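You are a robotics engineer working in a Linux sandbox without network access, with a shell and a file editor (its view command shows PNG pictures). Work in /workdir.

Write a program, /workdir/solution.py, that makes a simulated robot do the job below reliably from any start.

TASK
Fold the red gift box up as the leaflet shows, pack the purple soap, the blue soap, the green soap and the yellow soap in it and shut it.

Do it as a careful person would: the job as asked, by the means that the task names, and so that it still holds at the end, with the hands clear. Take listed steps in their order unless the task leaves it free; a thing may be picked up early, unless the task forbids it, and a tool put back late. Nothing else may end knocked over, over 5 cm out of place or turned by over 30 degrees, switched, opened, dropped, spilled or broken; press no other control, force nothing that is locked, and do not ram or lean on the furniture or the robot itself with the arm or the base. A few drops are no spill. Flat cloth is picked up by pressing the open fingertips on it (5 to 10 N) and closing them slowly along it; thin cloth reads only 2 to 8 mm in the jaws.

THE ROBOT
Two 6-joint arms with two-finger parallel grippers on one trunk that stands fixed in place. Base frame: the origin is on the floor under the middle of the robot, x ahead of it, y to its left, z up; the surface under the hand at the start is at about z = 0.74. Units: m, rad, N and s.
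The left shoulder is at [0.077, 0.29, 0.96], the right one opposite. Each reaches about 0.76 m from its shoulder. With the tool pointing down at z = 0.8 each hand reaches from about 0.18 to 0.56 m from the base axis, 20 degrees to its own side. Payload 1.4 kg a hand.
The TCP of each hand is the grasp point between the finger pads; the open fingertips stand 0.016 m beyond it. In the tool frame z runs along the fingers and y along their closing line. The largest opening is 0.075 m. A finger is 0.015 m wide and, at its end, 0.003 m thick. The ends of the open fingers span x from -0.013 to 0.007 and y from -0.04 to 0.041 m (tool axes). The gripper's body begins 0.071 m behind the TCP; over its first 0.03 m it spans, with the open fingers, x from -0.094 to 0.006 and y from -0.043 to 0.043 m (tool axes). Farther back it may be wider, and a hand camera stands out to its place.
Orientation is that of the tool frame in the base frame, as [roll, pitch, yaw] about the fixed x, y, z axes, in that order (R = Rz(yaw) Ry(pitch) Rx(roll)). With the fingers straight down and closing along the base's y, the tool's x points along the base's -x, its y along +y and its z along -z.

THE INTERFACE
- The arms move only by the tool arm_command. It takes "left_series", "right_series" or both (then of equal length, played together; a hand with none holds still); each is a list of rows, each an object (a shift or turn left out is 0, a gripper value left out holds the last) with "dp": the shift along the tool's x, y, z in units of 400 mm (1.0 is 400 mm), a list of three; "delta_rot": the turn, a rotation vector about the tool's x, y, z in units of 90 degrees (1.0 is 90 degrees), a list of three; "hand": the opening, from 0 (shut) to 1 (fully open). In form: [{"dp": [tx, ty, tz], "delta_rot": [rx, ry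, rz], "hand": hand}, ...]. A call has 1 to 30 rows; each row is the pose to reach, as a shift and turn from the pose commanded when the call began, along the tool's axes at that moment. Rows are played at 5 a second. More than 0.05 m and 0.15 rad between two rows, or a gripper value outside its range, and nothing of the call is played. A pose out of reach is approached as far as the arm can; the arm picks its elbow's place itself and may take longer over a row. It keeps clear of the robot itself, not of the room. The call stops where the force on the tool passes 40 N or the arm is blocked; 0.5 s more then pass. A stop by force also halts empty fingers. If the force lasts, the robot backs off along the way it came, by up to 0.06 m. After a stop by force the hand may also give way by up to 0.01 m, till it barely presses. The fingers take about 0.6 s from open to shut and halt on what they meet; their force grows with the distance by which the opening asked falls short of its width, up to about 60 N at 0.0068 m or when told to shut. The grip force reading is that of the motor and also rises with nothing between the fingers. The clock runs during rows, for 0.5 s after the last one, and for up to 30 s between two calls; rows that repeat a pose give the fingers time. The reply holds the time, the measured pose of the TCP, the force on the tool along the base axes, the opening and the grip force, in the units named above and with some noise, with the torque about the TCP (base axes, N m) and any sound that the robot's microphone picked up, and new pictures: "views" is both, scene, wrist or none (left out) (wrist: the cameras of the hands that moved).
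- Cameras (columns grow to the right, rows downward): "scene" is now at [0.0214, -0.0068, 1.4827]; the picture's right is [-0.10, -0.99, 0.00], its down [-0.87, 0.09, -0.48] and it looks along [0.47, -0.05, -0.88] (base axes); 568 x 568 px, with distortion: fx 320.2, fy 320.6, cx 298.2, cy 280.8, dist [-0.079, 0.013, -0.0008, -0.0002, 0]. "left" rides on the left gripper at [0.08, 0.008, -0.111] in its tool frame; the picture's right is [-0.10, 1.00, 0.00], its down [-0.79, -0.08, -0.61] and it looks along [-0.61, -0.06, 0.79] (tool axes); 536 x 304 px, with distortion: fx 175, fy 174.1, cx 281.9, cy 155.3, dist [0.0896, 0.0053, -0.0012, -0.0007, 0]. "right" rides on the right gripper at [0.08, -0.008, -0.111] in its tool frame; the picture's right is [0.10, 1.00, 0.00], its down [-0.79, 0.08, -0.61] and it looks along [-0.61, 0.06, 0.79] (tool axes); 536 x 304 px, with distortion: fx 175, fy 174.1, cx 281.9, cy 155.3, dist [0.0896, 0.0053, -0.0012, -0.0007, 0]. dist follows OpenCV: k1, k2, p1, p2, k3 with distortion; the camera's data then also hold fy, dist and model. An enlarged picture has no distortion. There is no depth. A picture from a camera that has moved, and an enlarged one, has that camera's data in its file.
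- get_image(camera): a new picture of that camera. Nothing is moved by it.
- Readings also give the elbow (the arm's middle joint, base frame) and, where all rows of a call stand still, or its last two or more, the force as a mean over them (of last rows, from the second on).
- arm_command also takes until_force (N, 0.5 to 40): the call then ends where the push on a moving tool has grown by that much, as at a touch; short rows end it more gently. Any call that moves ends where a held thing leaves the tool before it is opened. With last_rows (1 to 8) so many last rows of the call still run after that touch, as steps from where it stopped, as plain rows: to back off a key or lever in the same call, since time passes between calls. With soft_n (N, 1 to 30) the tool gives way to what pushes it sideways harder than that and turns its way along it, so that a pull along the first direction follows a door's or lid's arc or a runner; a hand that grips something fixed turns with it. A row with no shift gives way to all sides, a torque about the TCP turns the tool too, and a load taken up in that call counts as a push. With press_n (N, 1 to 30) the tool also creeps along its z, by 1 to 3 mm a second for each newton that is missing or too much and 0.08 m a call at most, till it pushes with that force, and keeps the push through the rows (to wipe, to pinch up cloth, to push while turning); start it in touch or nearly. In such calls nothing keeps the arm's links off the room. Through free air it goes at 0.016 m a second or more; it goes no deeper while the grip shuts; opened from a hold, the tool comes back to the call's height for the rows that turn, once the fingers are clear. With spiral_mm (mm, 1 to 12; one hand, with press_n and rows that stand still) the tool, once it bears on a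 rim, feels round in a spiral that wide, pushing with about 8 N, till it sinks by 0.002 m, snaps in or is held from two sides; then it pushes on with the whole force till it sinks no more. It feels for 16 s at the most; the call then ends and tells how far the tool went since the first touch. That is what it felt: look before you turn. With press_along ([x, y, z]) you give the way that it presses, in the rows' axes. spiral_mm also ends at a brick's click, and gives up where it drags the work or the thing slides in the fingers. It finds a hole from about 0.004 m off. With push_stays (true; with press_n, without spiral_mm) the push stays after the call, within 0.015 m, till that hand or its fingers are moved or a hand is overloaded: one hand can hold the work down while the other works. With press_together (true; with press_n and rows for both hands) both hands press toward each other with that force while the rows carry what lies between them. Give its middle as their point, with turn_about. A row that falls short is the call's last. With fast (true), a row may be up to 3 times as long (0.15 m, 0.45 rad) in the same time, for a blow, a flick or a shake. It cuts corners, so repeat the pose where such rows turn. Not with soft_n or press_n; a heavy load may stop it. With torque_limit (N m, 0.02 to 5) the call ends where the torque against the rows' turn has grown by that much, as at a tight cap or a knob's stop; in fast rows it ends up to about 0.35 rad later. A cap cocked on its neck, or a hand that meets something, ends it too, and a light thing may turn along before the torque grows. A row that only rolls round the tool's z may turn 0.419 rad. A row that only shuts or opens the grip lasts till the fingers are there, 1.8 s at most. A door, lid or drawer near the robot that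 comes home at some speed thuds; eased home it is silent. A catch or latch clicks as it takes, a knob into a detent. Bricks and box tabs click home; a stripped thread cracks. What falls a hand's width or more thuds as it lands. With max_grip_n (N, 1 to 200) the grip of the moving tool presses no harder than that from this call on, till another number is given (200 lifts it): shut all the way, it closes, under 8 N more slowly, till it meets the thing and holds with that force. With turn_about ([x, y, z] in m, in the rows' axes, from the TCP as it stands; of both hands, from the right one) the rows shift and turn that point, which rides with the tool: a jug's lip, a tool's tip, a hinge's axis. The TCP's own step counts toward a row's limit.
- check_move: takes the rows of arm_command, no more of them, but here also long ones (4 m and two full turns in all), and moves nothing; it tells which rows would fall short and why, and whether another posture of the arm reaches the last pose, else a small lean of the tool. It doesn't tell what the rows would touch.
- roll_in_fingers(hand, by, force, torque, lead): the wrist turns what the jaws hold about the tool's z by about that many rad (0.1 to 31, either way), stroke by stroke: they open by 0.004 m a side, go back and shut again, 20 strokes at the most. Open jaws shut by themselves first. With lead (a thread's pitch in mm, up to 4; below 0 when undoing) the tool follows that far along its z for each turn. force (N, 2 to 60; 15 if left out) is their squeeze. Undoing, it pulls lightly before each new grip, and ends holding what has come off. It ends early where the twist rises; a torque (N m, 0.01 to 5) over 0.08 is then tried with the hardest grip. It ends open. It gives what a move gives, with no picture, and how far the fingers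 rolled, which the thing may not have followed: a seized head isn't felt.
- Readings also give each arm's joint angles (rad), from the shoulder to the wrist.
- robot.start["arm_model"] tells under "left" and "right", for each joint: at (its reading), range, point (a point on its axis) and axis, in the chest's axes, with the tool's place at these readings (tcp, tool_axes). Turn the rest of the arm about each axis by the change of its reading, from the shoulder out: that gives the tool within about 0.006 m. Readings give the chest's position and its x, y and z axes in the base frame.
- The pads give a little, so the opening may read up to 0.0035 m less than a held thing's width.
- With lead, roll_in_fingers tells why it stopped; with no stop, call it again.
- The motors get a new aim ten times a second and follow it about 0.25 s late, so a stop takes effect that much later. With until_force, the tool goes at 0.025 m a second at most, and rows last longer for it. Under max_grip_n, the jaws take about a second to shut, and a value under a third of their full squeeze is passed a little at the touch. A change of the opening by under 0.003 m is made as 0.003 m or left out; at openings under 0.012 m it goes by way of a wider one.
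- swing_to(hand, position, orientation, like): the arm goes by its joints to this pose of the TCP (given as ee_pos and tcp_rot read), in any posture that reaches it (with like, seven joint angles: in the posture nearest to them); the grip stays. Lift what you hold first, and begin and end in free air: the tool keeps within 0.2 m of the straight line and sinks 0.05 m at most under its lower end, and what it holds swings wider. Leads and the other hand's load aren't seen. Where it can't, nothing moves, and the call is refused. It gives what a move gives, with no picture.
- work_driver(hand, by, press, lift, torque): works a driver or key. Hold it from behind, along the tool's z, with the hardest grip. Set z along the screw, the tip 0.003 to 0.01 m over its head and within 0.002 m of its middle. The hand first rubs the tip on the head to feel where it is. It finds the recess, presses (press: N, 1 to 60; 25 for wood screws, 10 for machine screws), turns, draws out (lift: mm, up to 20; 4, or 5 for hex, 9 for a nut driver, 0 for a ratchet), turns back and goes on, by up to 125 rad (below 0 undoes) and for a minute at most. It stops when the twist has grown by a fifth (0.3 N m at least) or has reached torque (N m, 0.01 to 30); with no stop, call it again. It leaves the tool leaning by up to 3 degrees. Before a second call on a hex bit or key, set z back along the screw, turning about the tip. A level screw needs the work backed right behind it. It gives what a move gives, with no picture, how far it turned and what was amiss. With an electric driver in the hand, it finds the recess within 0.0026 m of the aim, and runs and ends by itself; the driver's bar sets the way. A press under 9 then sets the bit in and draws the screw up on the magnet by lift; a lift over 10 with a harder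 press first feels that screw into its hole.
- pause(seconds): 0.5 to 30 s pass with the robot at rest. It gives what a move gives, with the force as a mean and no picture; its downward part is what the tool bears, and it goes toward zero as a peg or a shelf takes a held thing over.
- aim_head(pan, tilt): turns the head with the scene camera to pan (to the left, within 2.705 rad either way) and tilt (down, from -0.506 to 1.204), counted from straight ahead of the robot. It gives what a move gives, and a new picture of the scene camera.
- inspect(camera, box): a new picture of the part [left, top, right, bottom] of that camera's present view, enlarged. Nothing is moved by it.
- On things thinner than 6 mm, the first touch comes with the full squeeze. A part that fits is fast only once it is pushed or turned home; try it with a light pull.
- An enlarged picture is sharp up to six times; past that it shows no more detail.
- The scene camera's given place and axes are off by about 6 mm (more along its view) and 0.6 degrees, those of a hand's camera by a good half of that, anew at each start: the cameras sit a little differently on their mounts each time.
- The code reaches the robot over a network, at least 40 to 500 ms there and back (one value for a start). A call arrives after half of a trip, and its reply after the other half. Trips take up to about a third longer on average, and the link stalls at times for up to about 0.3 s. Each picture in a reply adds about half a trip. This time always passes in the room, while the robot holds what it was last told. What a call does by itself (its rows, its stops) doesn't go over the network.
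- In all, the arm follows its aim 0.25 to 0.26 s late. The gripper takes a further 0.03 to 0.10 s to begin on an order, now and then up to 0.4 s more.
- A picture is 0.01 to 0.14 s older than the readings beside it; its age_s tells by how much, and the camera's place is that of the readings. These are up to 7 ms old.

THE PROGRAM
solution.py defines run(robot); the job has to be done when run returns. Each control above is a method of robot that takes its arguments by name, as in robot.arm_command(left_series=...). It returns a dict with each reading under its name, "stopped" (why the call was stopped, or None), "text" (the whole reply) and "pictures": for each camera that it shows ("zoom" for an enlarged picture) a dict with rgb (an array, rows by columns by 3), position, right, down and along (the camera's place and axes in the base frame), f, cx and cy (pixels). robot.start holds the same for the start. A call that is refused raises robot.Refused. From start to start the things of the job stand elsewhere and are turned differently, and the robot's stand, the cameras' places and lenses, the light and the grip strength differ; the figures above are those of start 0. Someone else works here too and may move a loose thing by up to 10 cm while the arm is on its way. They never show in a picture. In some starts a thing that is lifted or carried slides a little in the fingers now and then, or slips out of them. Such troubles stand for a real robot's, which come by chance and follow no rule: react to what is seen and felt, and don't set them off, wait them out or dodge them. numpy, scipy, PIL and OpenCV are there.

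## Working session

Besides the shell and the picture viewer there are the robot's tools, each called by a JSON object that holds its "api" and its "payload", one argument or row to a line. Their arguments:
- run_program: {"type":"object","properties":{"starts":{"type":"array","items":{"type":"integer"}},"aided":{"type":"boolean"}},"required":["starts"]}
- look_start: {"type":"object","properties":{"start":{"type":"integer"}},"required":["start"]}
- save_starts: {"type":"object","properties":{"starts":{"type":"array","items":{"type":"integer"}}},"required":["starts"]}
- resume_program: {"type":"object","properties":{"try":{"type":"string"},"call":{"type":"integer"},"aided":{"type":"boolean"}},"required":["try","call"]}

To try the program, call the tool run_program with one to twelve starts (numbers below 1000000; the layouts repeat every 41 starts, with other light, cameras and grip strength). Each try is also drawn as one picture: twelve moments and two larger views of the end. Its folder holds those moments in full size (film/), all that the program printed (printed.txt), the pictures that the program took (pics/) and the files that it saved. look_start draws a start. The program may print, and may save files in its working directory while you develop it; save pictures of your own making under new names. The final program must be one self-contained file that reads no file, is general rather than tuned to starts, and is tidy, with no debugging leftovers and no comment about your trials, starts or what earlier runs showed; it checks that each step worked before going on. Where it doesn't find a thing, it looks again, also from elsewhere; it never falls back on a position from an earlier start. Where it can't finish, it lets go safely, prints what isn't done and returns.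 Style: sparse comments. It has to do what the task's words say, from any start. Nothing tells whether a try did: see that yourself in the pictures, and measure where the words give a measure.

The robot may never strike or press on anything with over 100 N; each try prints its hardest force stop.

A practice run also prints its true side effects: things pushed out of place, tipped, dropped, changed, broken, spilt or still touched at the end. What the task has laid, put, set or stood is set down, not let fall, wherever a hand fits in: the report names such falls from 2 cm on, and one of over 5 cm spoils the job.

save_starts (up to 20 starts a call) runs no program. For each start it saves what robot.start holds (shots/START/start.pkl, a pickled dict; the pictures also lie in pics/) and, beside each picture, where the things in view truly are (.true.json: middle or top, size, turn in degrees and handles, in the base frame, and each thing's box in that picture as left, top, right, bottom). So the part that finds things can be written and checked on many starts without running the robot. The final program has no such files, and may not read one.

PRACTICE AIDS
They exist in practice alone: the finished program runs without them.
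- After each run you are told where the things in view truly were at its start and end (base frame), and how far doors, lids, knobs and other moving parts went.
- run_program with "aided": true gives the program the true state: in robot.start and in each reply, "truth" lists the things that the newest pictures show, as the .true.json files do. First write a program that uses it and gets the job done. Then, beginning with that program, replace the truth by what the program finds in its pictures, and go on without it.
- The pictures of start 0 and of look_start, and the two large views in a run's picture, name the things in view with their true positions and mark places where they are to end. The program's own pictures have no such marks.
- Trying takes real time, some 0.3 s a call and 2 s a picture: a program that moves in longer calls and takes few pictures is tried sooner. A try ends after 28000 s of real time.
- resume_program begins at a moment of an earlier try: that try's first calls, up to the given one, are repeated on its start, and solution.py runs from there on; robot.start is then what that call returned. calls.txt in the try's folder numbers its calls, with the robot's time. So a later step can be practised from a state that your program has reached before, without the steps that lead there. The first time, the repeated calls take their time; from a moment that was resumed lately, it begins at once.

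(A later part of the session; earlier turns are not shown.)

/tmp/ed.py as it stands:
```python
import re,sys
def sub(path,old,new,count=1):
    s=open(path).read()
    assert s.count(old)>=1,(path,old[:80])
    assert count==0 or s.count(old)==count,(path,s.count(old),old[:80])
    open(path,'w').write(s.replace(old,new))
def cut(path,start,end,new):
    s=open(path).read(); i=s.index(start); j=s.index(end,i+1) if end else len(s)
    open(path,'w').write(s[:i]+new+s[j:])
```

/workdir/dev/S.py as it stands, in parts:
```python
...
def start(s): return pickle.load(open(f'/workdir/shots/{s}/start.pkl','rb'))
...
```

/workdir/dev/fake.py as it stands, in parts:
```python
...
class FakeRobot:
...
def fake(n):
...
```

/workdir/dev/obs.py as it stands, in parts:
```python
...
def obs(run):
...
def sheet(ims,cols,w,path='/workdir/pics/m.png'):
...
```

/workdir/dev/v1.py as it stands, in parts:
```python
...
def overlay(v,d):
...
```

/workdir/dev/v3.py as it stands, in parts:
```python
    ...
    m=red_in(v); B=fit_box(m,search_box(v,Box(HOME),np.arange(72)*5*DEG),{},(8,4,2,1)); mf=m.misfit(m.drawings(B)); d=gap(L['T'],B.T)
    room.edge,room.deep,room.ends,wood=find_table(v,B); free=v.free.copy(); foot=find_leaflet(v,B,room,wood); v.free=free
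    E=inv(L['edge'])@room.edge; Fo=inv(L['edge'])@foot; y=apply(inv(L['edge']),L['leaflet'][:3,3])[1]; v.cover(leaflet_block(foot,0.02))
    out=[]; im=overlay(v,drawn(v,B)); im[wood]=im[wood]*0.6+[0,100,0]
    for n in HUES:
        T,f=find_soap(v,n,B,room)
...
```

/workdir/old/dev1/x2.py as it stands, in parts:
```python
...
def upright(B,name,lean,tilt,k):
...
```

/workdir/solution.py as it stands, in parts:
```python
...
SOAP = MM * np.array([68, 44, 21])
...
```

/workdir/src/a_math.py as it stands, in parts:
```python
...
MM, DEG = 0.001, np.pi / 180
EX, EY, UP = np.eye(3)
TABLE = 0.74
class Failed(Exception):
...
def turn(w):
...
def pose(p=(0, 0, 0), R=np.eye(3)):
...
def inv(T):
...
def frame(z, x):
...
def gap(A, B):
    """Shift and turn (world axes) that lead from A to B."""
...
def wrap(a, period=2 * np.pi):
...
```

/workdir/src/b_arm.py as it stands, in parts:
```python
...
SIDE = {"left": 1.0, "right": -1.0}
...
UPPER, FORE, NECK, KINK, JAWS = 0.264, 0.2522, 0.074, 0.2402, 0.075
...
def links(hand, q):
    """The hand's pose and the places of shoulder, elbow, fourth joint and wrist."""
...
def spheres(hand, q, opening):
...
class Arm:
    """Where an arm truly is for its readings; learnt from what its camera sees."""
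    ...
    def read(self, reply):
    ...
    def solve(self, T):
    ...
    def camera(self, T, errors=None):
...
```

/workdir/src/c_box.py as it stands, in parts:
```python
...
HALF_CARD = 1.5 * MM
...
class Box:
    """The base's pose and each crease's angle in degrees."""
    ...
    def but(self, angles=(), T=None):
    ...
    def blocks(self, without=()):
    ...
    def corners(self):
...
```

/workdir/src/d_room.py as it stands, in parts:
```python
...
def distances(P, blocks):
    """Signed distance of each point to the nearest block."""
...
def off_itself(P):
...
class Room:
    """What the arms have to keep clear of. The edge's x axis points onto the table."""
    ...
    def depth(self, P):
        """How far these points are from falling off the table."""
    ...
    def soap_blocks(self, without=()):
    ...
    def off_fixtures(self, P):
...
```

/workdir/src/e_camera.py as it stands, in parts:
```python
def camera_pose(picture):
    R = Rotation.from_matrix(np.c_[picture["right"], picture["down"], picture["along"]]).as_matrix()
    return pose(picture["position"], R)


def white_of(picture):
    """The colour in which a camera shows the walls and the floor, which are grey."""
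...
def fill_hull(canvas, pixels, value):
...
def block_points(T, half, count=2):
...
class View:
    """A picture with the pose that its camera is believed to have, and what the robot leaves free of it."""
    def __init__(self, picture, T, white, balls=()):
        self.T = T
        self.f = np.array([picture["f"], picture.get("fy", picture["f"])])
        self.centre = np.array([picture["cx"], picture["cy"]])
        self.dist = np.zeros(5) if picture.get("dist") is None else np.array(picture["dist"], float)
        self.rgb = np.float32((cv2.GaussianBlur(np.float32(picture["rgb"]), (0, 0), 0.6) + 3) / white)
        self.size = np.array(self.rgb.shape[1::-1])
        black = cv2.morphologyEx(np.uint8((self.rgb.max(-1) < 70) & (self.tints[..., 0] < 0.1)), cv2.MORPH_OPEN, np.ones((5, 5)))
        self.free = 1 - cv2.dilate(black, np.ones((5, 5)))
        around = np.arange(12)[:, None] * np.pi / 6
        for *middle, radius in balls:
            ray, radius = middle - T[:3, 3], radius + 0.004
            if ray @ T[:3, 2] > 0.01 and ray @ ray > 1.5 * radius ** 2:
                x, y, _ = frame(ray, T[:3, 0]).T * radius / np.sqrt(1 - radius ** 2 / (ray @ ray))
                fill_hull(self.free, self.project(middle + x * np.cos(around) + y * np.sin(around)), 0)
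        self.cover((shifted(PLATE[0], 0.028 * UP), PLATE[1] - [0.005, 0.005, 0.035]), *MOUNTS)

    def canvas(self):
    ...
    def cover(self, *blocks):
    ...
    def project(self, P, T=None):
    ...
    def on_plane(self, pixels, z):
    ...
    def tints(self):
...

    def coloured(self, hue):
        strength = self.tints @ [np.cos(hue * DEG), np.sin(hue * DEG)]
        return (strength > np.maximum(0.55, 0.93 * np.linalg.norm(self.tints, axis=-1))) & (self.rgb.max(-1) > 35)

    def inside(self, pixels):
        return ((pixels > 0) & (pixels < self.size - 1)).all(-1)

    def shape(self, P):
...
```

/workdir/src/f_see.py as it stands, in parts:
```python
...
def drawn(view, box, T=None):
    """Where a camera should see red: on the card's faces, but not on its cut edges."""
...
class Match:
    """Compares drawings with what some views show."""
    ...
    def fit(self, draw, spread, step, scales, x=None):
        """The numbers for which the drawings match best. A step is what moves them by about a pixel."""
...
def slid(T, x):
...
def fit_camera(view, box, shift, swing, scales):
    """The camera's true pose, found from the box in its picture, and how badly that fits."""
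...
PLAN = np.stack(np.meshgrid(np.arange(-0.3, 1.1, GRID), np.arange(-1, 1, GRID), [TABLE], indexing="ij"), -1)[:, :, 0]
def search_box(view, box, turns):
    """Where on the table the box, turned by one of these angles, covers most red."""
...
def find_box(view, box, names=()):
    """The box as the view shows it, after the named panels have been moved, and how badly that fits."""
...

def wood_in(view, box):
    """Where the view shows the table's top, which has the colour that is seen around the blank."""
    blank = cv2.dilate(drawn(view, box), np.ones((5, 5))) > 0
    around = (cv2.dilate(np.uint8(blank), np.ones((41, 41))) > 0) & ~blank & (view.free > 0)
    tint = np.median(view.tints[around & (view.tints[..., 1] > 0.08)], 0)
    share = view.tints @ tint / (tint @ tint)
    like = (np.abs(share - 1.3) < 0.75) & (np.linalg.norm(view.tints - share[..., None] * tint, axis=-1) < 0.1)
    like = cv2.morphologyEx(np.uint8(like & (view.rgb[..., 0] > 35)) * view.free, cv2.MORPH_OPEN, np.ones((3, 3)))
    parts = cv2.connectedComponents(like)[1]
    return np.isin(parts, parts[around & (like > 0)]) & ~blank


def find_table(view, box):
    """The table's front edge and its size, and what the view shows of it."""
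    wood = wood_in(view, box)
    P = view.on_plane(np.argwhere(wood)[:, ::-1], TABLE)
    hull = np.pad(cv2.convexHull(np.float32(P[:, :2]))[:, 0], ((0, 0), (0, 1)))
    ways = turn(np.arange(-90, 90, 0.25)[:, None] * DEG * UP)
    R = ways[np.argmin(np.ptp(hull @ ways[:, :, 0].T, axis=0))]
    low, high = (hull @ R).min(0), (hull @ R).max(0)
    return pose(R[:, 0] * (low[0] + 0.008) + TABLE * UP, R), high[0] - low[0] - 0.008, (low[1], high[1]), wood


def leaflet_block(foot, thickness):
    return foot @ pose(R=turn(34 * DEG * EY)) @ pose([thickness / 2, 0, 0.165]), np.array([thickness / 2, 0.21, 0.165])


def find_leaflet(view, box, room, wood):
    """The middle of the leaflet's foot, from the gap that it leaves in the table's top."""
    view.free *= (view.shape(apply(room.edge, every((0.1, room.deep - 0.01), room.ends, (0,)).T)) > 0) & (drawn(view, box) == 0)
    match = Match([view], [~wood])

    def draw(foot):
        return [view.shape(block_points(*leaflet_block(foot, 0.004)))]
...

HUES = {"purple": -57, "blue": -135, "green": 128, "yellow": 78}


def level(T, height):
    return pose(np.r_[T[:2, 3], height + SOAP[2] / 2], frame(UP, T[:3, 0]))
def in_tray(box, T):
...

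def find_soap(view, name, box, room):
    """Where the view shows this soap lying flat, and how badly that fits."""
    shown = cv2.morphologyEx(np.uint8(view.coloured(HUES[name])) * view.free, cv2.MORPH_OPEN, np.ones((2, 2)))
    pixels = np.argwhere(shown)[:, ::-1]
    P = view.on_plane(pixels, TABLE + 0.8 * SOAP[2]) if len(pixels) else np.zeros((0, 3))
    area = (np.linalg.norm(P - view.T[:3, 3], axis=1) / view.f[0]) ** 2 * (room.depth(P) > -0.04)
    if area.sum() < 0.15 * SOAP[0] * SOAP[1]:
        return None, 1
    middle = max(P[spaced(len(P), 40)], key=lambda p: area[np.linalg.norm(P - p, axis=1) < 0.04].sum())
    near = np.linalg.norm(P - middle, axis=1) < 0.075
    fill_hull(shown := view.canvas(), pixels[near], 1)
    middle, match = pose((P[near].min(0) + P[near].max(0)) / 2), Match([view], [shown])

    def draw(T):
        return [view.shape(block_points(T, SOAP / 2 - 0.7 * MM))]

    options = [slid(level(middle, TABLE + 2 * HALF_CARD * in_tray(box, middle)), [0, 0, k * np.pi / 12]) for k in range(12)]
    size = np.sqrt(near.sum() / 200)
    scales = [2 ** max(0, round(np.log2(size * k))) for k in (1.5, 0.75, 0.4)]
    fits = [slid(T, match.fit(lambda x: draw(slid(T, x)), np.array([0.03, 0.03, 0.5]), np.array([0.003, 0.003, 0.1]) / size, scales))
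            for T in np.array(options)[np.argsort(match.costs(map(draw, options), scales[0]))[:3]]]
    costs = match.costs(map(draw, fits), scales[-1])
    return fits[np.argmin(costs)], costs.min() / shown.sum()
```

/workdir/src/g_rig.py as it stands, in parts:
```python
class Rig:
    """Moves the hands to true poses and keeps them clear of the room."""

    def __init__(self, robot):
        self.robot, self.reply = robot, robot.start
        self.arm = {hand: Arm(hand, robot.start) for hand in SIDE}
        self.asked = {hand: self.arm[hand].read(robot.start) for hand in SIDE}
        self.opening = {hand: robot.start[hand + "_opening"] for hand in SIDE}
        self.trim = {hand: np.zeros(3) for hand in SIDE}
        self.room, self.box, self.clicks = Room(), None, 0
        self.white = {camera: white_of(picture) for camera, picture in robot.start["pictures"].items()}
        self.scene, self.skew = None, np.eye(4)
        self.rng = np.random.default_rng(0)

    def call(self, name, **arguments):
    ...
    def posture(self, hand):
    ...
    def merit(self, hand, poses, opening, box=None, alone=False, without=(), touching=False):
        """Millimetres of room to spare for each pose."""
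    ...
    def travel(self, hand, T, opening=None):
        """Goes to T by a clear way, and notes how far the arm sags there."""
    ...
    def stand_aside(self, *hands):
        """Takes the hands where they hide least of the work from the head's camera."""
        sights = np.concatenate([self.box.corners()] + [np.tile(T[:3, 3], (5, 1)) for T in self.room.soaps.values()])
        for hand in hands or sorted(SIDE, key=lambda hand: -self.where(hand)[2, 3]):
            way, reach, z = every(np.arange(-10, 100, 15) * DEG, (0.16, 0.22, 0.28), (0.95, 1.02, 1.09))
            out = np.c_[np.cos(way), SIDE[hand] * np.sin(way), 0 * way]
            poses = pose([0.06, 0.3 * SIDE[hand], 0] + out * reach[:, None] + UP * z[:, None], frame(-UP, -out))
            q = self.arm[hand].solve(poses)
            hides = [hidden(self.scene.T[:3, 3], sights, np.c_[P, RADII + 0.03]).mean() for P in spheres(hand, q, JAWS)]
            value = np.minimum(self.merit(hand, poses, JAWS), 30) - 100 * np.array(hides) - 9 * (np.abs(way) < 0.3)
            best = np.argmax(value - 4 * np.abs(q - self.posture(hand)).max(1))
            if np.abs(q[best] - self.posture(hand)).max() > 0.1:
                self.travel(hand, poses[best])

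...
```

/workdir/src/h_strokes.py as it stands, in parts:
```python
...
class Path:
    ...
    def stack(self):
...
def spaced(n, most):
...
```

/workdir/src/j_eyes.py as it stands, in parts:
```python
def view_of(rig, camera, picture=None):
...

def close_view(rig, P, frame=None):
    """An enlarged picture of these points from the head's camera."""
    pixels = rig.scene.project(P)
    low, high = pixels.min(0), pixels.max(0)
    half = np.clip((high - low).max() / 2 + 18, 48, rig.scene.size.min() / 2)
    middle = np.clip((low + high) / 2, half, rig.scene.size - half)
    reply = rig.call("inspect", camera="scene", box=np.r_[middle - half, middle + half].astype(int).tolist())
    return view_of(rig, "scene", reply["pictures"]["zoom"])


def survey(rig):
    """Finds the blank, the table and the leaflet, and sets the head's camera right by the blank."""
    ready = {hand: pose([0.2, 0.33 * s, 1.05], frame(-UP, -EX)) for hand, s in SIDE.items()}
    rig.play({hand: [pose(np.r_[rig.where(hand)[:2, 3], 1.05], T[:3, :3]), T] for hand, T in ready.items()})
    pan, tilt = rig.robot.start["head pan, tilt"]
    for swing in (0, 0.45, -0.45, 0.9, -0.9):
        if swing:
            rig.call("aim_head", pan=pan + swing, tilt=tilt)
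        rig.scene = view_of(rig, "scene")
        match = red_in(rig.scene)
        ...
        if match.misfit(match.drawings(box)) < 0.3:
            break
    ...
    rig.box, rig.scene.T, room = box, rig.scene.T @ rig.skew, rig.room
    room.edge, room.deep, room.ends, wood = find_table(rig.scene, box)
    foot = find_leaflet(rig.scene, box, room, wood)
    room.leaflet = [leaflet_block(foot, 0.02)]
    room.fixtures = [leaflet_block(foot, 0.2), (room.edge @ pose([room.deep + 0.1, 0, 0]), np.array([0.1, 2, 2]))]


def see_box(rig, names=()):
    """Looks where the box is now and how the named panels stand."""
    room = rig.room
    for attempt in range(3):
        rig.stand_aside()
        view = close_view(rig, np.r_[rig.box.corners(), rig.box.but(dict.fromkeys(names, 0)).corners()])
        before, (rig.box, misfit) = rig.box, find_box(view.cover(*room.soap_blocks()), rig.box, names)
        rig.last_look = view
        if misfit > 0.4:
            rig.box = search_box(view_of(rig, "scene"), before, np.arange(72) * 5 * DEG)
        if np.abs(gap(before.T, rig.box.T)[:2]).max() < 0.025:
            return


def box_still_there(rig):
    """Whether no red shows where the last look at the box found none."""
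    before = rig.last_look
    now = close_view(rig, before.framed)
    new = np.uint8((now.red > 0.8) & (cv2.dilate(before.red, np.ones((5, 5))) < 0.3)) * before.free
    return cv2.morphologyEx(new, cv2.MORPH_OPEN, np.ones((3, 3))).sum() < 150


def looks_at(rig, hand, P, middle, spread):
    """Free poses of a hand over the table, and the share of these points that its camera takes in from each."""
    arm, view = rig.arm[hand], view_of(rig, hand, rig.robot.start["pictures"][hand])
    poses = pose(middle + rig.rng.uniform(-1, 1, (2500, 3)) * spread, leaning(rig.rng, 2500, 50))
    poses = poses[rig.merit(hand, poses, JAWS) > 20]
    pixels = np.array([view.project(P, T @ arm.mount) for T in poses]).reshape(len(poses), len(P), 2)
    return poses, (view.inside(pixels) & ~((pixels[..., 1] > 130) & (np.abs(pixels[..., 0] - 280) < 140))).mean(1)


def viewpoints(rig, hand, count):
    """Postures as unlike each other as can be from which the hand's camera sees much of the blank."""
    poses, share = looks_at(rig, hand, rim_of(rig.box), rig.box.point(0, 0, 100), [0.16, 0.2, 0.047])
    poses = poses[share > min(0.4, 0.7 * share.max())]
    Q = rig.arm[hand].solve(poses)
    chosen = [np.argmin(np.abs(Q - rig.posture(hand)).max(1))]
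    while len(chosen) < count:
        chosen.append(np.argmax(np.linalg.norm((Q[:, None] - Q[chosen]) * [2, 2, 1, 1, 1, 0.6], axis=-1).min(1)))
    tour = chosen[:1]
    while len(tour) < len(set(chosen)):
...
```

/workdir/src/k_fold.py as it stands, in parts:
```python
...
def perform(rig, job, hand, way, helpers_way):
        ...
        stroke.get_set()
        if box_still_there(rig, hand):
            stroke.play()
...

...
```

View /workdir/pics/m.png

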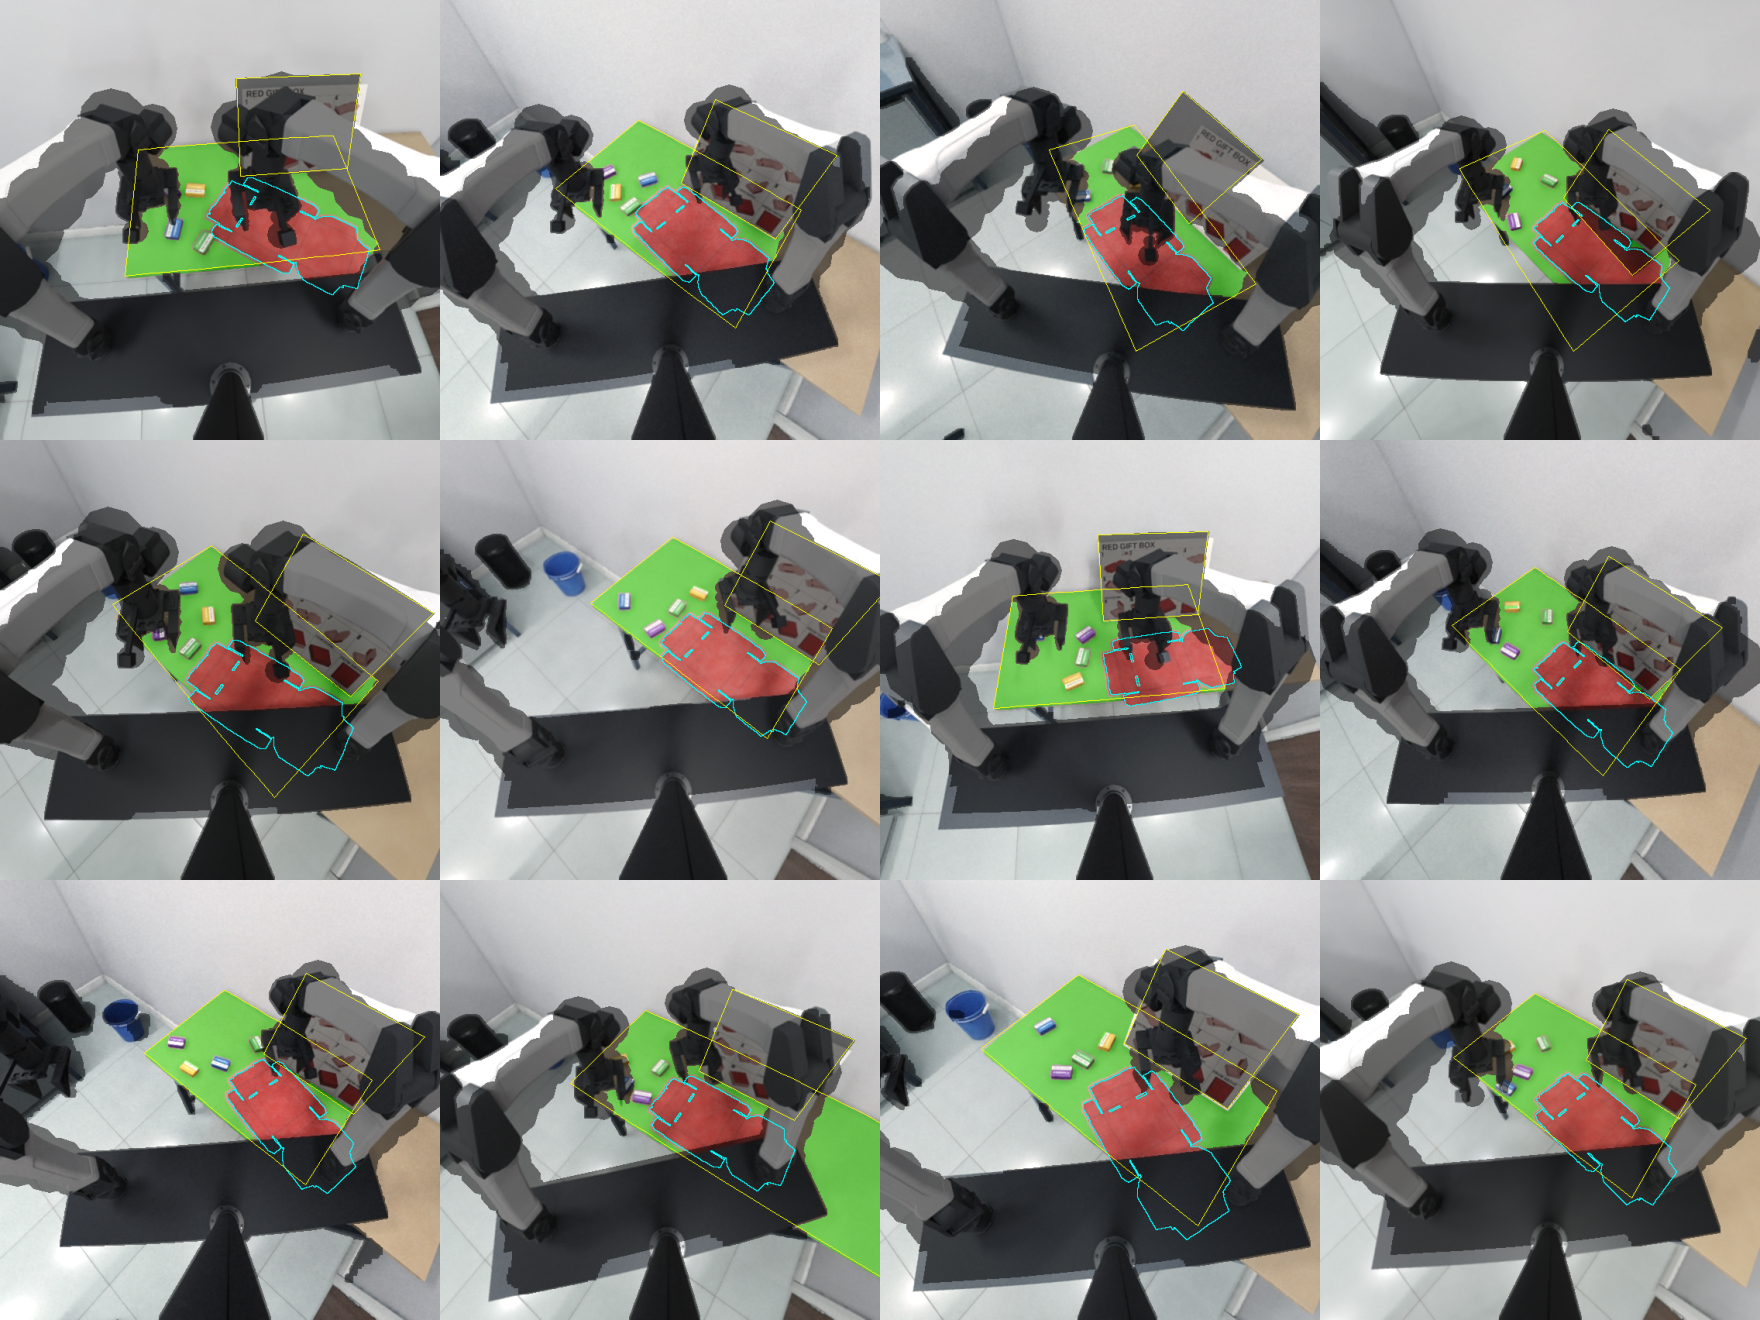

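```bash
cd /workdir; cat > /tmp/e.py <<'E'
exec(open('/workdir/dev/ed.py').read())
f='/workdir/src/e_camera.py'
cut(f,'    def coloured(self','    def inside(','''    def coloured(self, name):
        strengths = self.tints @ np.array([(np.cos(hue * DEG), np.sin(hue * DEG)) for hue in (HUES[name], 10, *HUES.values())]).T
        return (strengths[..., 0] >= np.maximum(0.5, strengths.max(-1))) & (self.rgb.max(-1) > 35)

''')
sub(f,"def camera_pose(picture):",'HUES = {"purple": -57, "blue": -140, "green": 128, "yellow": 78}\n\n\ndef camera_pose(picture):')
sub(f,"black = cv2.morphologyEx(np.uint8((self.rgb.max(-1) < 70) & (self.tints[..., 0] < 0.1)), cv2.MORPH_OPEN, np.ones((5, 5)))",
 "black = cv2.morphologyEx(np.uint8((self.rgb.max(-1) < 70) & (np.abs(self.tints) < 0.35).all(-1)), cv2.MORPH_OPEN, np.ones((5, 5)))")
f='/workdir/src/f_see.py'
sub(f,'HUES = {"purple": -57, "blue": -135, "green": 128, "yellow": 78}\n\n\n','')
sub(f,"view.coloured(HUES[name])","view.coloured(name)")
cut(f,'def wood_in','def leaflet_block','''def wood_in(view, box):
    """Where the view shows the table's top, which has the colour that is seen around the blank."""
    blank = cv2.dilate(drawn(view, box), np.ones((5, 5))) > 0
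    around = (cv2.dilate(np.uint8(blank), np.ones((41, 41))) > 0) & ~blank & (view.free > 0) & (view.tints[..., 1] > 0.08)
    tint, light = np.median(view.tints[around], 0), view.rgb[..., 0] / np.median(view.rgb[around, 0])
    share = view.tints @ tint / (tint @ tint)
    like = (np.abs(share - 1.3) < 0.75) & (np.linalg.norm(view.tints - share[..., None] * tint, axis=-1) < 0.1) & (light > 0.4)
    like = cv2.morphologyEx(np.uint8(like & ~blank) * view.free, cv2.MORPH_OPEN, np.ones((3, 3)))
    count, parts = cv2.connectedComponents(like)
    near = [k for k in range(1, count) if (around & (parts == k)).sum() > 30]
    far = [k for k in range(1, count) if (parts == k).sum() > 300 and np.median(light[parts == k]) > 0.8]
    rim = (cv2.erode(like, np.ones((3, 3))) < like) & (cv2.erode(view.free * ~blank, np.ones((5, 5))) > 0)
    return np.isin(parts, near), np.isin(parts, near + far), rim


def find_table(view, box, room):
    """Notes the table's front edge and its size. Returns where the view shows its top."""
    near, wood, rim = wood_in(view, box)
    P, everywhere, rim = (view.on_plane(np.argwhere(mask)[:, ::-1], TABLE) for mask in (near, wood, rim & wood))

    def straightness(R):
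        return sum((np.unique(np.floor(rim @ way / 0.005 + phase), return_counts=True)[1] ** 2).sum()
                   for way in R.T[:2] for phase in (0, 0.5))

    R = max(turn(np.arange(0, 90, 0.25)[:, None] * DEG * UP), key=straightness)
    R = min((R @ turn(k * np.pi / 2 * UP) for k in range(4)), key=lambda R: np.ptp(everywhere @ R[:, 0]) - 0.01 * (box.T[:3, 3] @ R[:, 0]))
    front, back = np.percentile(P @ R[:, 0], [0.05, 99.95])
    along = (everywhere @ R)[np.abs(everywhere @ R[:, 0] - (front + back) / 2) < (back - front) / 2, 1]
    room.edge, room.deep, room.ends = pose(R[:, 0] * (front + 0.003) + TABLE * UP, R), back - front, (along.min(), along.max())
    return wood


''')
f='/workdir/src/j_eyes.py'
sub(f,'''    room.edge, room.deep, room.ends, wood = find_table(rig.scene, box)
    foot = find_leaflet(rig.scene, box, room, wood)
''','''    foot = find_leaflet(rig.scene, box, room, find_table(rig.scene, box, room))
''')
f='/workdir/dev/v3.py'
sub(f,"room.edge,room.deep,room.ends,wood=find_table(v,B)","wood=find_table(v,B,room)")
sub(f,"for n in HUES:","for n in ():")
E
python /tmp/e.py; export OMP_NUM_THREADS=1 OPENBLAS_NUM_THREADS=1; python dev/v3.py $(seq 0 40) | cut -d' ' -f1,7-
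cat > dev/v4.py <<'E'
# soaps in recorded pictures
exec(open('/workdir/dev/v1.py').read().split("if __name__")[0])
ims=[]
for run in sys.argv[1:]:
    O=obs(run); s=int(run.split('start')[1]); w=white_of(O[0]['pic']); L=LAY[s%41]; room=Room(); room.edge=L['edge']; room.deep=0.53; room.ends=(L['ends'][1]-1.22,L['ends'][1])
    o=O[2]; v=View(o['pic'],camera_pose(o['pic']),w,o['balls']); T,mf=fit_camera(v,Box(L['T']),0.008,0.01,(8,4,2,1,1)); skew=inv(v.T)@T; print(run,(gap(v.T,T)*1e3).round(),round(mf,2))
    for o in O:
        if o['tag'] not in('soaps','hover'): continue
        t0=time.time(); B=Box(*o['prior'])
        if o['tag']=='soaps': v=View(o['pic'],camera_pose(o['pic'])@skew,w,o['balls'])
        else:
            a=Arm(o['hand'],start(s) if s<43 else None); a.errors,a.mount=o['arm'][o['hand']]; v=View(o['pic'],a.camera(a.read(o['reply'])),white_of(start(s)['pictures'][o['hand']]),o['balls'])
        S=[pose(t['centre'],turn([0,0,t['yaw']*DEG])) for t in o['truth'] if t['name']=='soap']; out=[]; d=v.canvas()
        for n in HUES:
            T,f=find_soap(v,n,B,room)
            if T is None: out.append('-'); continue
            U=min(S,key=lambda U:np.linalg.norm(U[:2,3]-T[:2,3])); e=gap(U,T); out.append('%.0f,%.0f,%.0f(%.2f)'%(e[0]*1e3,e[1]*1e3,wrap(e[5],np.pi)/DEG,f)); d|=v.shape(block_points(T,SOAP/2))
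        print('  ',o['tag'],round(v.f[0]),*out,'%.1fs'%(time.time()-t0))
        if o['tag']=='hover': ims.append(overlay(v,d))
sheet(ims[:9],3,536)
E
python dev/v4.py 073_start0 073_start9 073_start3 073_start4
```

```text
0 edge -1 0.0 deep 527 ends -2 2 leaf 199 -473 0.0 0.7s
1 edge 5 -0.0 deep 527 ends -5 6 leaf 345 7 0.8 0.6s
2 edge 10 0.2 deep 540 ends -45 1 leaf 360 -127 1.3 0.6s
3 edge -3 -0.3 deep 530 ends -7 6 leaf 284 52 -0.2 0.6s
4 edge 10 -0.0 deep 533 ends -13 6 leaf 353 11 -2.2 0.7s
5 edge 12 -0.3 deep 537 ends 19 4 leaf 363 -30 -0.1 0.7s
6 edge 1 0.5 deep 539 ends 386 -1 leaf 353 24 0.3 0.6s
7 edge -6 -0.5 deep 520 ends 9 10 leaf 319 5 -3.0 0.6s
8 edge -5 -0.0 deep 525 ends -3 5 leaf 330 32 3.6 0.7s
9 edge -12 -0.5 deep 528 ends 14 2 leaf 329 -42 -0.4 0.6s
10 edge 18 -0.3 deep 534 ends -16 9 leaf 373 4 -0.1 0.6s
11 edge -3 -0.0 deep 536 ends -26 5 leaf 351 6 0.6 0.6s
12 edge 5 0.0 deep 539 ends 151 4 leaf 349 34 -0.9 0.6s
13 edge 1 0.5 deep 525 ends -18 -2 leaf 350 -16 0.7 0.6s
14 edge 5 -0.3 deep 530 ends 31 6 leaf 349 8 -0.0 0.6s
15 edge 1 -0.3 deep 527 ends -10 3 leaf 342 48 1.3 0.6s
16 edge 5 -0.5 deep 525 ends 14 11 leaf 340 5 1.3 0.6s
17 edge -16 0.5 deep 524 ends -3 -3 leaf 328 43 0.3 0.6s
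18 edge 3 -0.8 deep 523 ends 135 4 leaf 343 49 1.1 0.6s
19 edge 10 0.0 deep 526 ends 388 2 leaf 354 4 -0.2 0.6s
20 edge -8 0.2 deep 529 ends -24 0 leaf 341 42 0.4 0.6s
21 edge -1 0.8 deep 528 ends 27 -4 leaf 345 44 0.8 0.6s
22 edge -4 -0.0 deep 531 ends 66 3 leaf 341 -28 -0.3 0.6s
23 edge 7 0.5 deep 523 ends 30 -1 leaf 347 -1 2.1 0.6s
24 edge -1 -0.3 deep 531 ends -13 2 leaf 342 5 -0.3 0.6s
25 edge 10 -0.8 deep 530 ends -8 8 leaf 346 -104 0.5 0.6s
26 edge 3 -0.5 deep 527 ends 125 7 leaf 342 16 0.2 0.6s
27 edge 6 0.2 deep 524 ends 29 -2 leaf 349 13 -0.3 0.6s
28 edge 1 -0.8 deep 520 ends -8 6 leaf 341 -8 -2.2 0.6s
29 edge 9 0.2 deep 536 ends -24 3 leaf 187 -312 0.3 0.6s
30 edge 2 -0.0 deep 526 ends 10 3 leaf 344 -4 -1.1 0.6s
31 edge -0 0.2 deep 523 ends 1 3 leaf 341 5 1.0 0.6s
32 edge -7 -0.5 deep 519 ends 91 5 leaf 332 -0 0.1 0.6s
33 edge -10 -0.0 deep 526 ends 19 1 leaf 331 1 1.3 0.6s
34 edge -6 -0.3 deep 523 ends 3 5 leaf 336 -65 -1.0 0.7s
35 edge 4 -0.5 deep 464 ends -0 2 leaf 351 45 -0.1 0.6s
36 edge 9 -0.0 deep 526 ends -1 4 leaf 351 -45 -0.0 0.7s
37 edge 5 -0.3 deep 526 ends 20 6 leaf 345 0 0.2 0.6s
38 edge 7 -0.3 deep 526 ends -10 5 leaf 351 4 0.5 0.6s
39 edge -4 0.0 deep 512 ends 35 7 leaf 330 -12 -0.6 0.6s
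40 edge -6 0.5 deep 527 ends -19 -3 leaf 338 -5 1.0 0.6s
073_start0 [ -7.  -5.  -0.  -1. -12.   9.] 0.08
   soaps 1485 -4,-0,1(0.00) -4,-1,2(0.02) -3,-2,-0(0.00) -3,-0,0(0.01) 0.3s
   hover 175 - 27,188,35(0.23) -8,4,0(0.06) - 0.2s
   soaps 730 -4,-1,1(0.00) -4,-1,1(0.09) 0,-1,1(0.00) -3,-0,0(0.03) 0.5s
   hover 175 -34,-5,-22(2.90) -4,1,1(0.01) - - 0.2s
   soaps 628 -5,-1,-0(0.01) 1,-2,-0(0.04) -0,-1,1(0.00) -3,-0,2(0.03) 0.6s
   hover 175 -5,13,-54(0.75) - - -1,13,1(0.07) 0.2s
   soaps 610 -4,-1,1(0.01) 1,-2,-1(0.04) 0,-1,-0(0.01) -5,5,10(0.25) 0.5s
   hover 175 -5,5,1(0.01) -101,175,75(0.10) - - 0.1s
   soaps 612 -6,-1,-0(0.04) 0,-2,-0(0.04) 0,-1,0(0.01) -9,6,-7(0.26) 0.5s
073_start9 [  5.  -2.  -4. -13.  -8.   2.] 0.05
   soaps 1528 -1,-1,0(0.00) 0,-1,-1(0.00) 0,-2,0(0.00) 0,-1,0(0.02) 0.3s
   hover 175 -0,-0,-1(0.01) -2,-1,3(0.03) -1,-0,0(0.00) - 0.2s
   soaps 1133 -0,-2,-0(0.00) -0,-1,-0(0.01) 0,-1,0(0.00) 1,-1,1(0.02) 0.3s
   hover 175 16,6,-0(0.04) 90,63,74(1.67) - 21,0,-2(0.04) 0.2s
   soaps 992 -0,-2,0(0.00) -4,0,-7(0.28) -0,-2,-0(0.00) -0,-2,1(0.02) 0.4s
   hover 175 - -1,7,14(0.45) 6,-3,-0(0.02) 6,-24,27(1.78) 0.2s
   soaps 992 -1,-2,0(0.00) -4,0,-7(0.26) 1,-2,-0(0.00) 0,-1,1(0.02) 0.4s
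   hover 175 - -1,40,85(0.80) -8,31,50(1.15) 1,5,-1(0.01) 0.2s
   soaps 992 -1,-2,0(0.00) -4,0,-6(0.26) 1,-3,0(0.01) 0,-1,-1(0.01) 0.5s
073_start3 [ -4.  -8.   2. -10.   2.   5.] 0.01
   soaps 1254 -2,-1,-0(0.00) -1,-0,-0(0.01) -0,0,0(0.00) -1,0,0(0.02) 0.3s
   hover 175 -4,3,-0(0.02) -23,6,29(0.83) -33,-9,76(2.69) - 0.3s
   soaps 1087 -2,0,-2(0.01) -2,-1,-0(0.01) -0,1,-0(0.00) -1,0,-0(0.02) 0.3s
   hover 175 -11,4,-23(0.90) -12,-14,-44(0.96) 2,5,-0(0.09) 1,2,-40(0.15) 0.4s
   soaps 972 -2,1,1(0.03) -2,-1,1(0.02) 0,-0,-0(0.02) -2,0,-1(0.03) 0.6s
073_start4 [-11.   3.  -0.  -9.   0.  -4.] 0.07
   soaps 1364 -1,-2,0(0.01) 2,-2,0(0.00) 0,-2,-0(0.00) 0,-3,-1(0.04) 0.3s
   hover 175 6,2,-1(0.00) - 4,-0,-0(0.04) 3,2,7(0.05) 0.2s
   soaps 1273 -1,-2,-0(0.01) 2,-2,0(0.00) -0,-2,1(0.00) 0,-2,-1(0.04) 0.3s
   hover 175 -3,4,-1(0.28) - -2,0,-8(0.13) -5,4,4(0.05) 0.2s
   soaps 1271 0,-2,1(0.01) 1,-2,0(0.00) -0,-2,2(0.01) 0,-3,-1(0.03) 0.3s
   hover 175 -2,-6,-11(0.30) -12,-2,-47(0.43) 23,-12,47(4.96) -0,-5,-1(0.03) 0.3s
   soaps 1026 1,-2,-0(0.02) 1,-2,2(0.03) -0,-2,2(0.01) 1,-3,1(0.04) 0.4s
   hover 175 3,3,1(0.03) -14,1,25(0.70) 3,4,2(0.01) - 0.2s
   soaps 1026 1,-2,-0(0.01) 1,-2,2(0.03) -0,-2,1(0.00) 1,-2,-1(0.03) 0.4s
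```

View /workdir/pics/m.png

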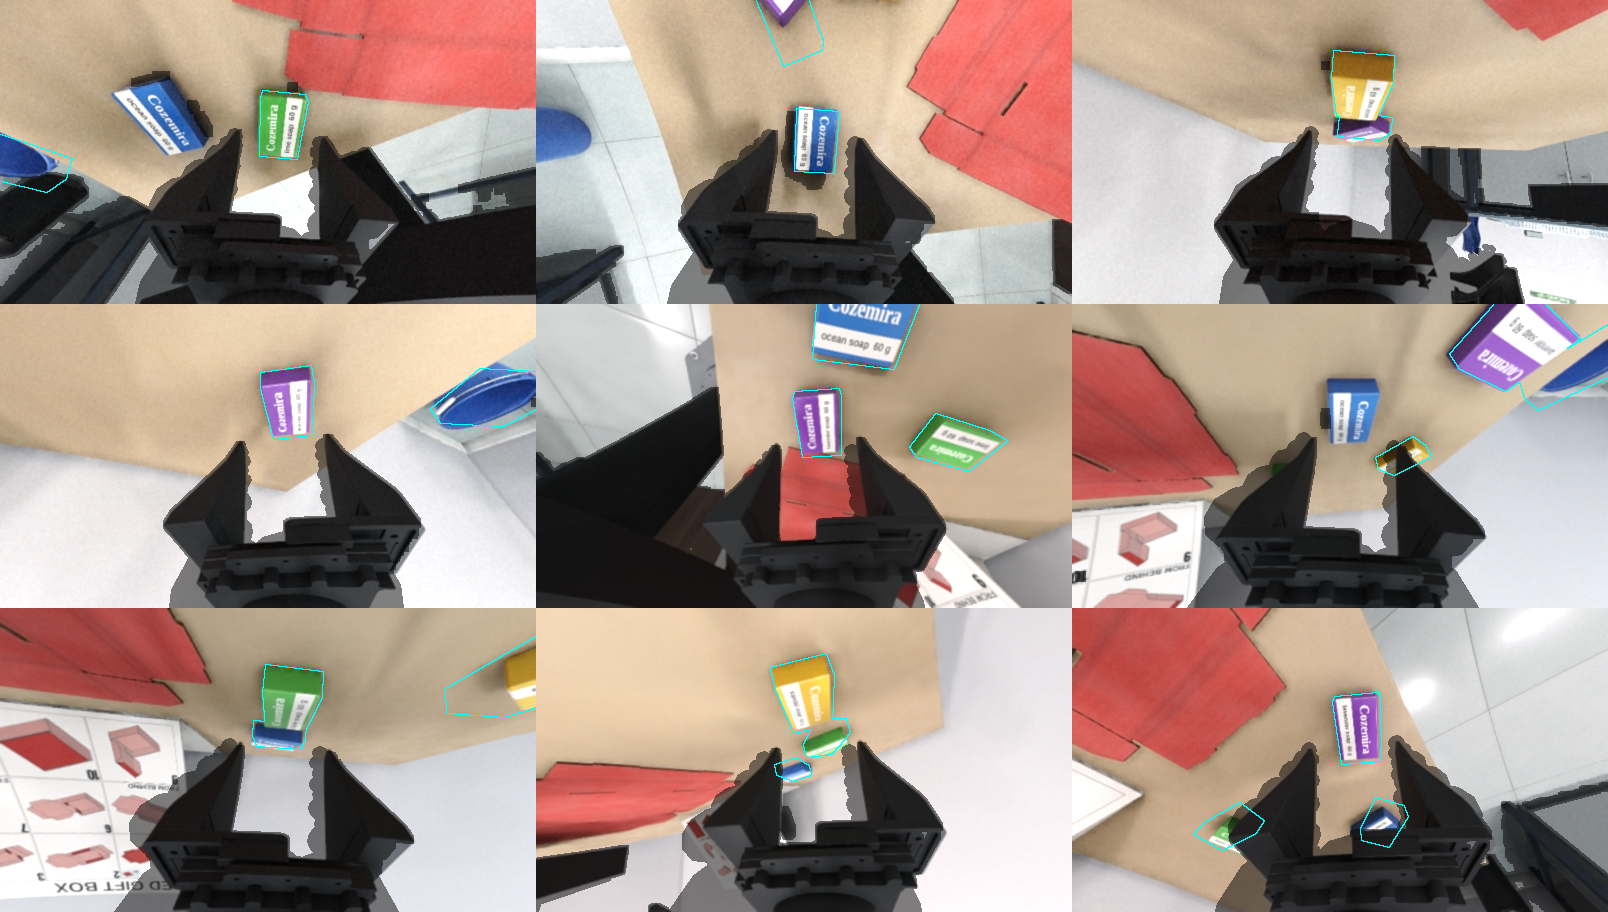

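```bash
cd /workdir; cat > /tmp/e.py <<'E'
exec(open('/workdir/dev/ed.py').read())
f='/workdir/src/f_see.py'
cut(f,'def find_soap',None,'''def find_soap(view, name, box, room, about=None):
    """Where the view shows this soap lying flat, and how badly that fits."""
    shown = cv2.morphologyEx(np.uint8(view.coloured(name)) * view.free, cv2.MORPH_OPEN, np.ones((2, 2)))
    pixels = np.argwhere(shown)[:, ::-1]
    P = view.on_plane(pixels, TABLE + 0.8 * SOAP[2]) if len(pixels) else np.zeros((0, 3))
    likely = room.depth(P) > 0.012 if about is None else np.linalg.norm(P - about, axis=1) < 0.06
    area = likely * (np.linalg.norm(P - view.T[:3, 3], axis=1) / view.f[0]) ** 2
    if area.sum() < 0.15 * SOAP[0] * SOAP[1]:
        return None, np.inf
    middle = max(P[likely][spaced(likely.sum(), 40)], key=lambda p: area[np.linalg.norm(P - p, axis=1) < 0.04].sum())
    near = np.linalg.norm(P - middle, axis=1) < 0.075
    shown[:] = 0
    fill_hull(shown, pixels[near], 1)
    middle, match = pose((P[near].min(0) + P[near].max(0)) / 2), Match([view], [shown])

    def draw(T):
        return [view.shape(block_points(T, SOAP / 2 - 0.7 * MM))]

    options = [slid(level(middle, TABLE + 2 * HALF_CARD * in_tray(box, middle)), [0, 0, k * np.pi / 12]) for k in range(12)]
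    size = np.sqrt(shown.sum() / 250)
    scales = [2 ** max(0, round(np.log2(size * k))) for k in (1.5, 0.75, 0.4)]
    fits = [slid(T, match.fit(lambda x: draw(slid(T, x)), np.array([0.03, 0.03, 0.5]), np.array([0.003, 0.003, 0.1]) / size, scales))
            for T in np.array(options)[np.argsort(match.costs(map(draw, options), scales[0]))[:3]]]
    costs = match.costs(map(draw, fits), scales[-1])
    return fits[np.argmin(costs)], costs.min() / shown.sum()
''')
f='/workdir/src/j_eyes.py'
cut(f,'def close_view','    pan, tilt','''def close_view(rig, P):
    """An enlarged picture of these points from the head's camera."""
    pixels = rig.scene.project(P)
    low, high = pixels.min(0), pixels.max(0)
    half = np.clip((high - low).max() / 2 + 18, 48, rig.scene.size.min() / 2)
    middle = np.clip((low + high) / 2, half, rig.scene.size - half)
    reply = rig.call("inspect", camera="scene", box=np.r_[middle - half, middle + half].astype(int).tolist())
    return view_of(rig, "scene", reply["pictures"]["zoom"])


def survey(rig):
    """Finds the blank, the table and the leaflet, and sets the head's camera right by the blank."""
    for hand in SIDE:
        for way in (-rig.posture(hand)[0], 80 * DEG):
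            rig.travel(hand, upright(hand, way, 0.16, 1.05))
''')
cut(f,'def see_box','def looks_at','''def see_box(rig, names=()):
    """Looks where the box is now and how the named panels stand."""
    for attempt in range(3):
        rig.stand_aside()
        before = rig.box
        framed = np.r_[before.corners(), before.but(dict.fromkeys(names, 0)).corners()]
        view = close_view(rig, framed)
        rig.last_look = framed, view.red + 1 - view.free
        rig.box, misfit = find_box(view.cover(*rig.room.soap_blocks()), before, names)
        if misfit > 0.45:
            rig.box = search_box(view_of(rig, "scene"), before, np.arange(72) * 5 * DEG)
        if np.abs(gap(before.T, rig.box.T)[:2]).max() < 0.025:
            return


def box_still_there(rig):
    """Whether no red shows where the last look at the box found none."""
    framed, red = rig.last_look
    new = (close_view(rig, framed).red > 0.8) & (cv2.dilate(np.float32(red), np.ones((5, 5))) < 0.3)
    return cv2.morphologyEx(np.uint8(new), cv2.MORPH_OPEN, np.ones((3, 3))).sum() < 150


def views_of_soaps(rig, missing):
    """Views that may show the missing soaps: where they were last, the whole table, and then from the hands."""
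    room = rig.room
    if room.soaps:
        yield close_view(rig, np.concatenate([block_points(T, SOAP) for T in room.soaps.values()]))
    unseen = PLAN[::8, ::8].reshape(-1, 3)
    unseen = unseen[(room.depth(unseen) > 0) & (distances(unseen, room.fixtures) > 0.02)]
    for hand in (None, "left", "right", "left", "right"):
        if hand:
            spots = np.array([room.soaps[name][:3, 3] for name in missing if name in room.soaps] or unseen)
            poses, share = looks_at(rig, hand, spots, [0.35, 0, TABLE + 0.17], [0.25, 0.5, 0.06])
            if not len(poses) or not rig.travel(hand, poses[np.argmax(share + rig.rng.uniform(0, 0.2, len(share)))], JAWS):
                continue
            yield view_of(rig, hand)
            rig.stand_aside(hand)
        view = view_of(rig, "scene")
        spots = [T[:3, 3] for T, _ in (find_soap(view, name, rig.box, room) for name in missing) if T is not None]
        if spots:
            yield close_view(rig, np.concatenate([block_points(pose(p), SOAP) for p in spots]))


def see_soaps(rig):
    missing, best = set(HUES), {}
    for count, view in enumerate(views_of_soaps(rig, missing)):
        view.cover(*[block for block in rig.box.blocks() if block[0][2, 3] > TABLE + 0.012 and abs(block[0][2, 2]) < 0.9])
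        for name in sorted(missing):
            T, misfit = find_soap(view, name, rig.box, rig.room)
            if misfit < best.get(name, np.inf):
                rig.room.soaps[name], best[name] = T, misfit
            if best.get(name, np.inf) < 0.12 + 0.3 * count:
                missing.remove(name)
        if not missing:
            break
    if missing - set(best):
        raise Failed(f"the {min(missing - set(best))} soap is not to be seen")


def soap_offset(rig, name, hand):
    """The small move that takes the soap from where it was seen to where the hand's camera has it; or None."""
    T = rig.room.soaps[name]
    seen, misfit = find_soap(view_of(rig, hand), name, rig.box, rig.room, T[:3, 3])
    if seen is None or np.linalg.norm(gap(T, seen)[:2]) > 0.022:
        return None
    d = gap(T, seen)
    return slid(T, [*d[:2], wrap(d[5], np.pi)]) @ inv(T) if misfit < 0.12 else np.eye(4)


''')
f='/workdir/src/g_rig.py'
sub(f,'''            out = np.c_[np.cos(way), SIDE[hand] * np.sin(way), 0 * way]
            poses = pose([0.06, 0.3 * SIDE[hand], 0] + out * reach[:, None] + UP * z[:, None], frame(-UP, -out))
''','''            poses = upright(hand, way, reach, z)
''')
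sub(f,"self.scene, self.skew = None, np.eye(4)","self.scene, self.skew, self.last_look = None, np.eye(4), None")
sub(f,"class Rig:",'''def upright(hand, way, reach, z):
    """A hand that points down, so far out from its shoulder."""
    out = np.stack([np.cos(way), SIDE[hand] * np.sin(way), 0 * way], -1)
    return pose([0.06, 0.3 * SIDE[hand], 0] + out * np.expand_dims(reach, -1) + UP * np.expand_dims(z, -1), frame(-UP, -out))


class Rig:''')
sub('/workdir/src/i_plan.py','','',0) if 0 else None
for f in ('/workdir/src/i_plan.py','/workdir/src/k_fold.py'):
    s=open(f).read().replace("box_still_there(rig, hand)","box_still_there(rig)"); open(f,'w').write(s)
E
python /tmp/e.py; cat > /tmp/t.py <<'E'
exec(open('/workdir/dev/fake.py').read())
for s in (0,5,8,9):
  r=Rig(FakeRobot(s))
  for h in SIDE:
    q=r.posture(h); print(s,h,q.round(2),[r.merit(h,upright(h,np.array([w]),np.array([re]),np.array([z])),JAWS).round() for w in(-q[0],1.4) for re,z in((0.16,1.05),(0.2,1.05),(0.16,1.02))])
print(r.arm['left'].solve(upright('left',1.4,0.16,1.05)),r.arm['right'].solve(upright('right',1.4,0.16,1.05)))
E
python /tmp/t.py
```

```text
0 left [0.51 0.21 1.58 1.35 1.57 0.5 ] [array([-12.]), array([-10.]), array([-3.]), array([-12.]), array([-10.]), array([-3.])]
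0 right [0.7  0.16 1.5  1.48 1.57 0.69] [array([-12.]), array([-10.]), array([-3.]), array([-12.]), array([-10.]), array([-3.])]
5 left [-0.49  0.45  1.39  1.3   1.58 -0.49] [array([-12.]), array([-10.]), array([-3.]), array([-12.]), array([-10.]), array([-3.])]
5 right [0.25 0.19 1.61 1.34 1.57 0.25] [array([-12.]), array([-10.]), array([-3.]), array([-12.]), array([-10.]), array([-3.])]
8 left [-0.44  0.1   1.6   1.44  1.58 -0.43] [array([-12.]), array([-10.]), array([-3.]), array([-12.]), array([-10.]), array([-3.])]
8 right [0.3  0.26 1.64 1.24 1.57 0.29] [array([-12.]), array([-10.]), array([-3.]), array([-12.]), array([-10.]), array([-3.])]
9 left [0.61 0.4  1.46 1.28 1.57 0.61] [array([-12.]), array([-10.]), array([-3.]), array([-12.]), array([-10.]), array([-3.])]
9 right [0.36 0.34 1.53 1.26 1.57 0.35] [array([-12.]), array([-10.]), array([-3.]), array([-12.]), array([-10.]), array([-3.])]
[-1.4   -0.212  1.665  1.688  1.571  0.   ] [-1.4   -0.212  1.665  1.688  1.571  0.   ]
```

```bash
cd /workdir; cat > /tmp/t.py <<'E'
exec(open('/workdir/dev/fake.py').read())
for q in ([0,-0.3,1.7,1.42,1.571,0],[0,-0.4,1.75,1.42,1.571,0],[0,-0.5,1.85,1.42,1.571,0]):
  print(links('right',q)[0][:3,3]); worst=[]
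  for s in range(41):
    r=fake(s)
    for h in SIDE:
      a=r.posture(h); b=np.r_[a[0],q[1:]]; c=np.r_[-1.4,q[1:]]; Q=np.r_[np.linspace(a,b,15),np.linspace(b,c,25)]; P=spheres(h,Q,JAWS)
      worst.append((r.room.off_fixtures(P).min().round(3),off_itself(P).min().round(3),s,h))
  print(sorted(worst)[:3],min(w[1] for w in worst))
E
python /tmp/t.py
```

```text
[ 0.276 -0.3    1.057]
[(np.float64(0.017), np.float64(0.057), 33, 'right'), (np.float64(0.05), np.float64(0.055), 30, 'right'), (np.float64(0.05), np.float64(0.057), 4, 'right')] 0.054
[ 0.258 -0.3    1.062]
[(np.float64(0.017), np.float64(0.057), 33, 'right'), (np.float64(0.059), np.float64(0.057), 14, 'right'), (np.float64(0.078), np.float64(0.055), 30, 'right')] 0.054
[ 0.234 -0.3    1.05 ]
[(np.float64(0.017), np.float64(0.047), 33, 'right'), (np.float64(0.059), np.float64(0.047), 14, 'right'), (np.float64(0.102), np.float64(0.047), 4, 'right')] 0.047
```

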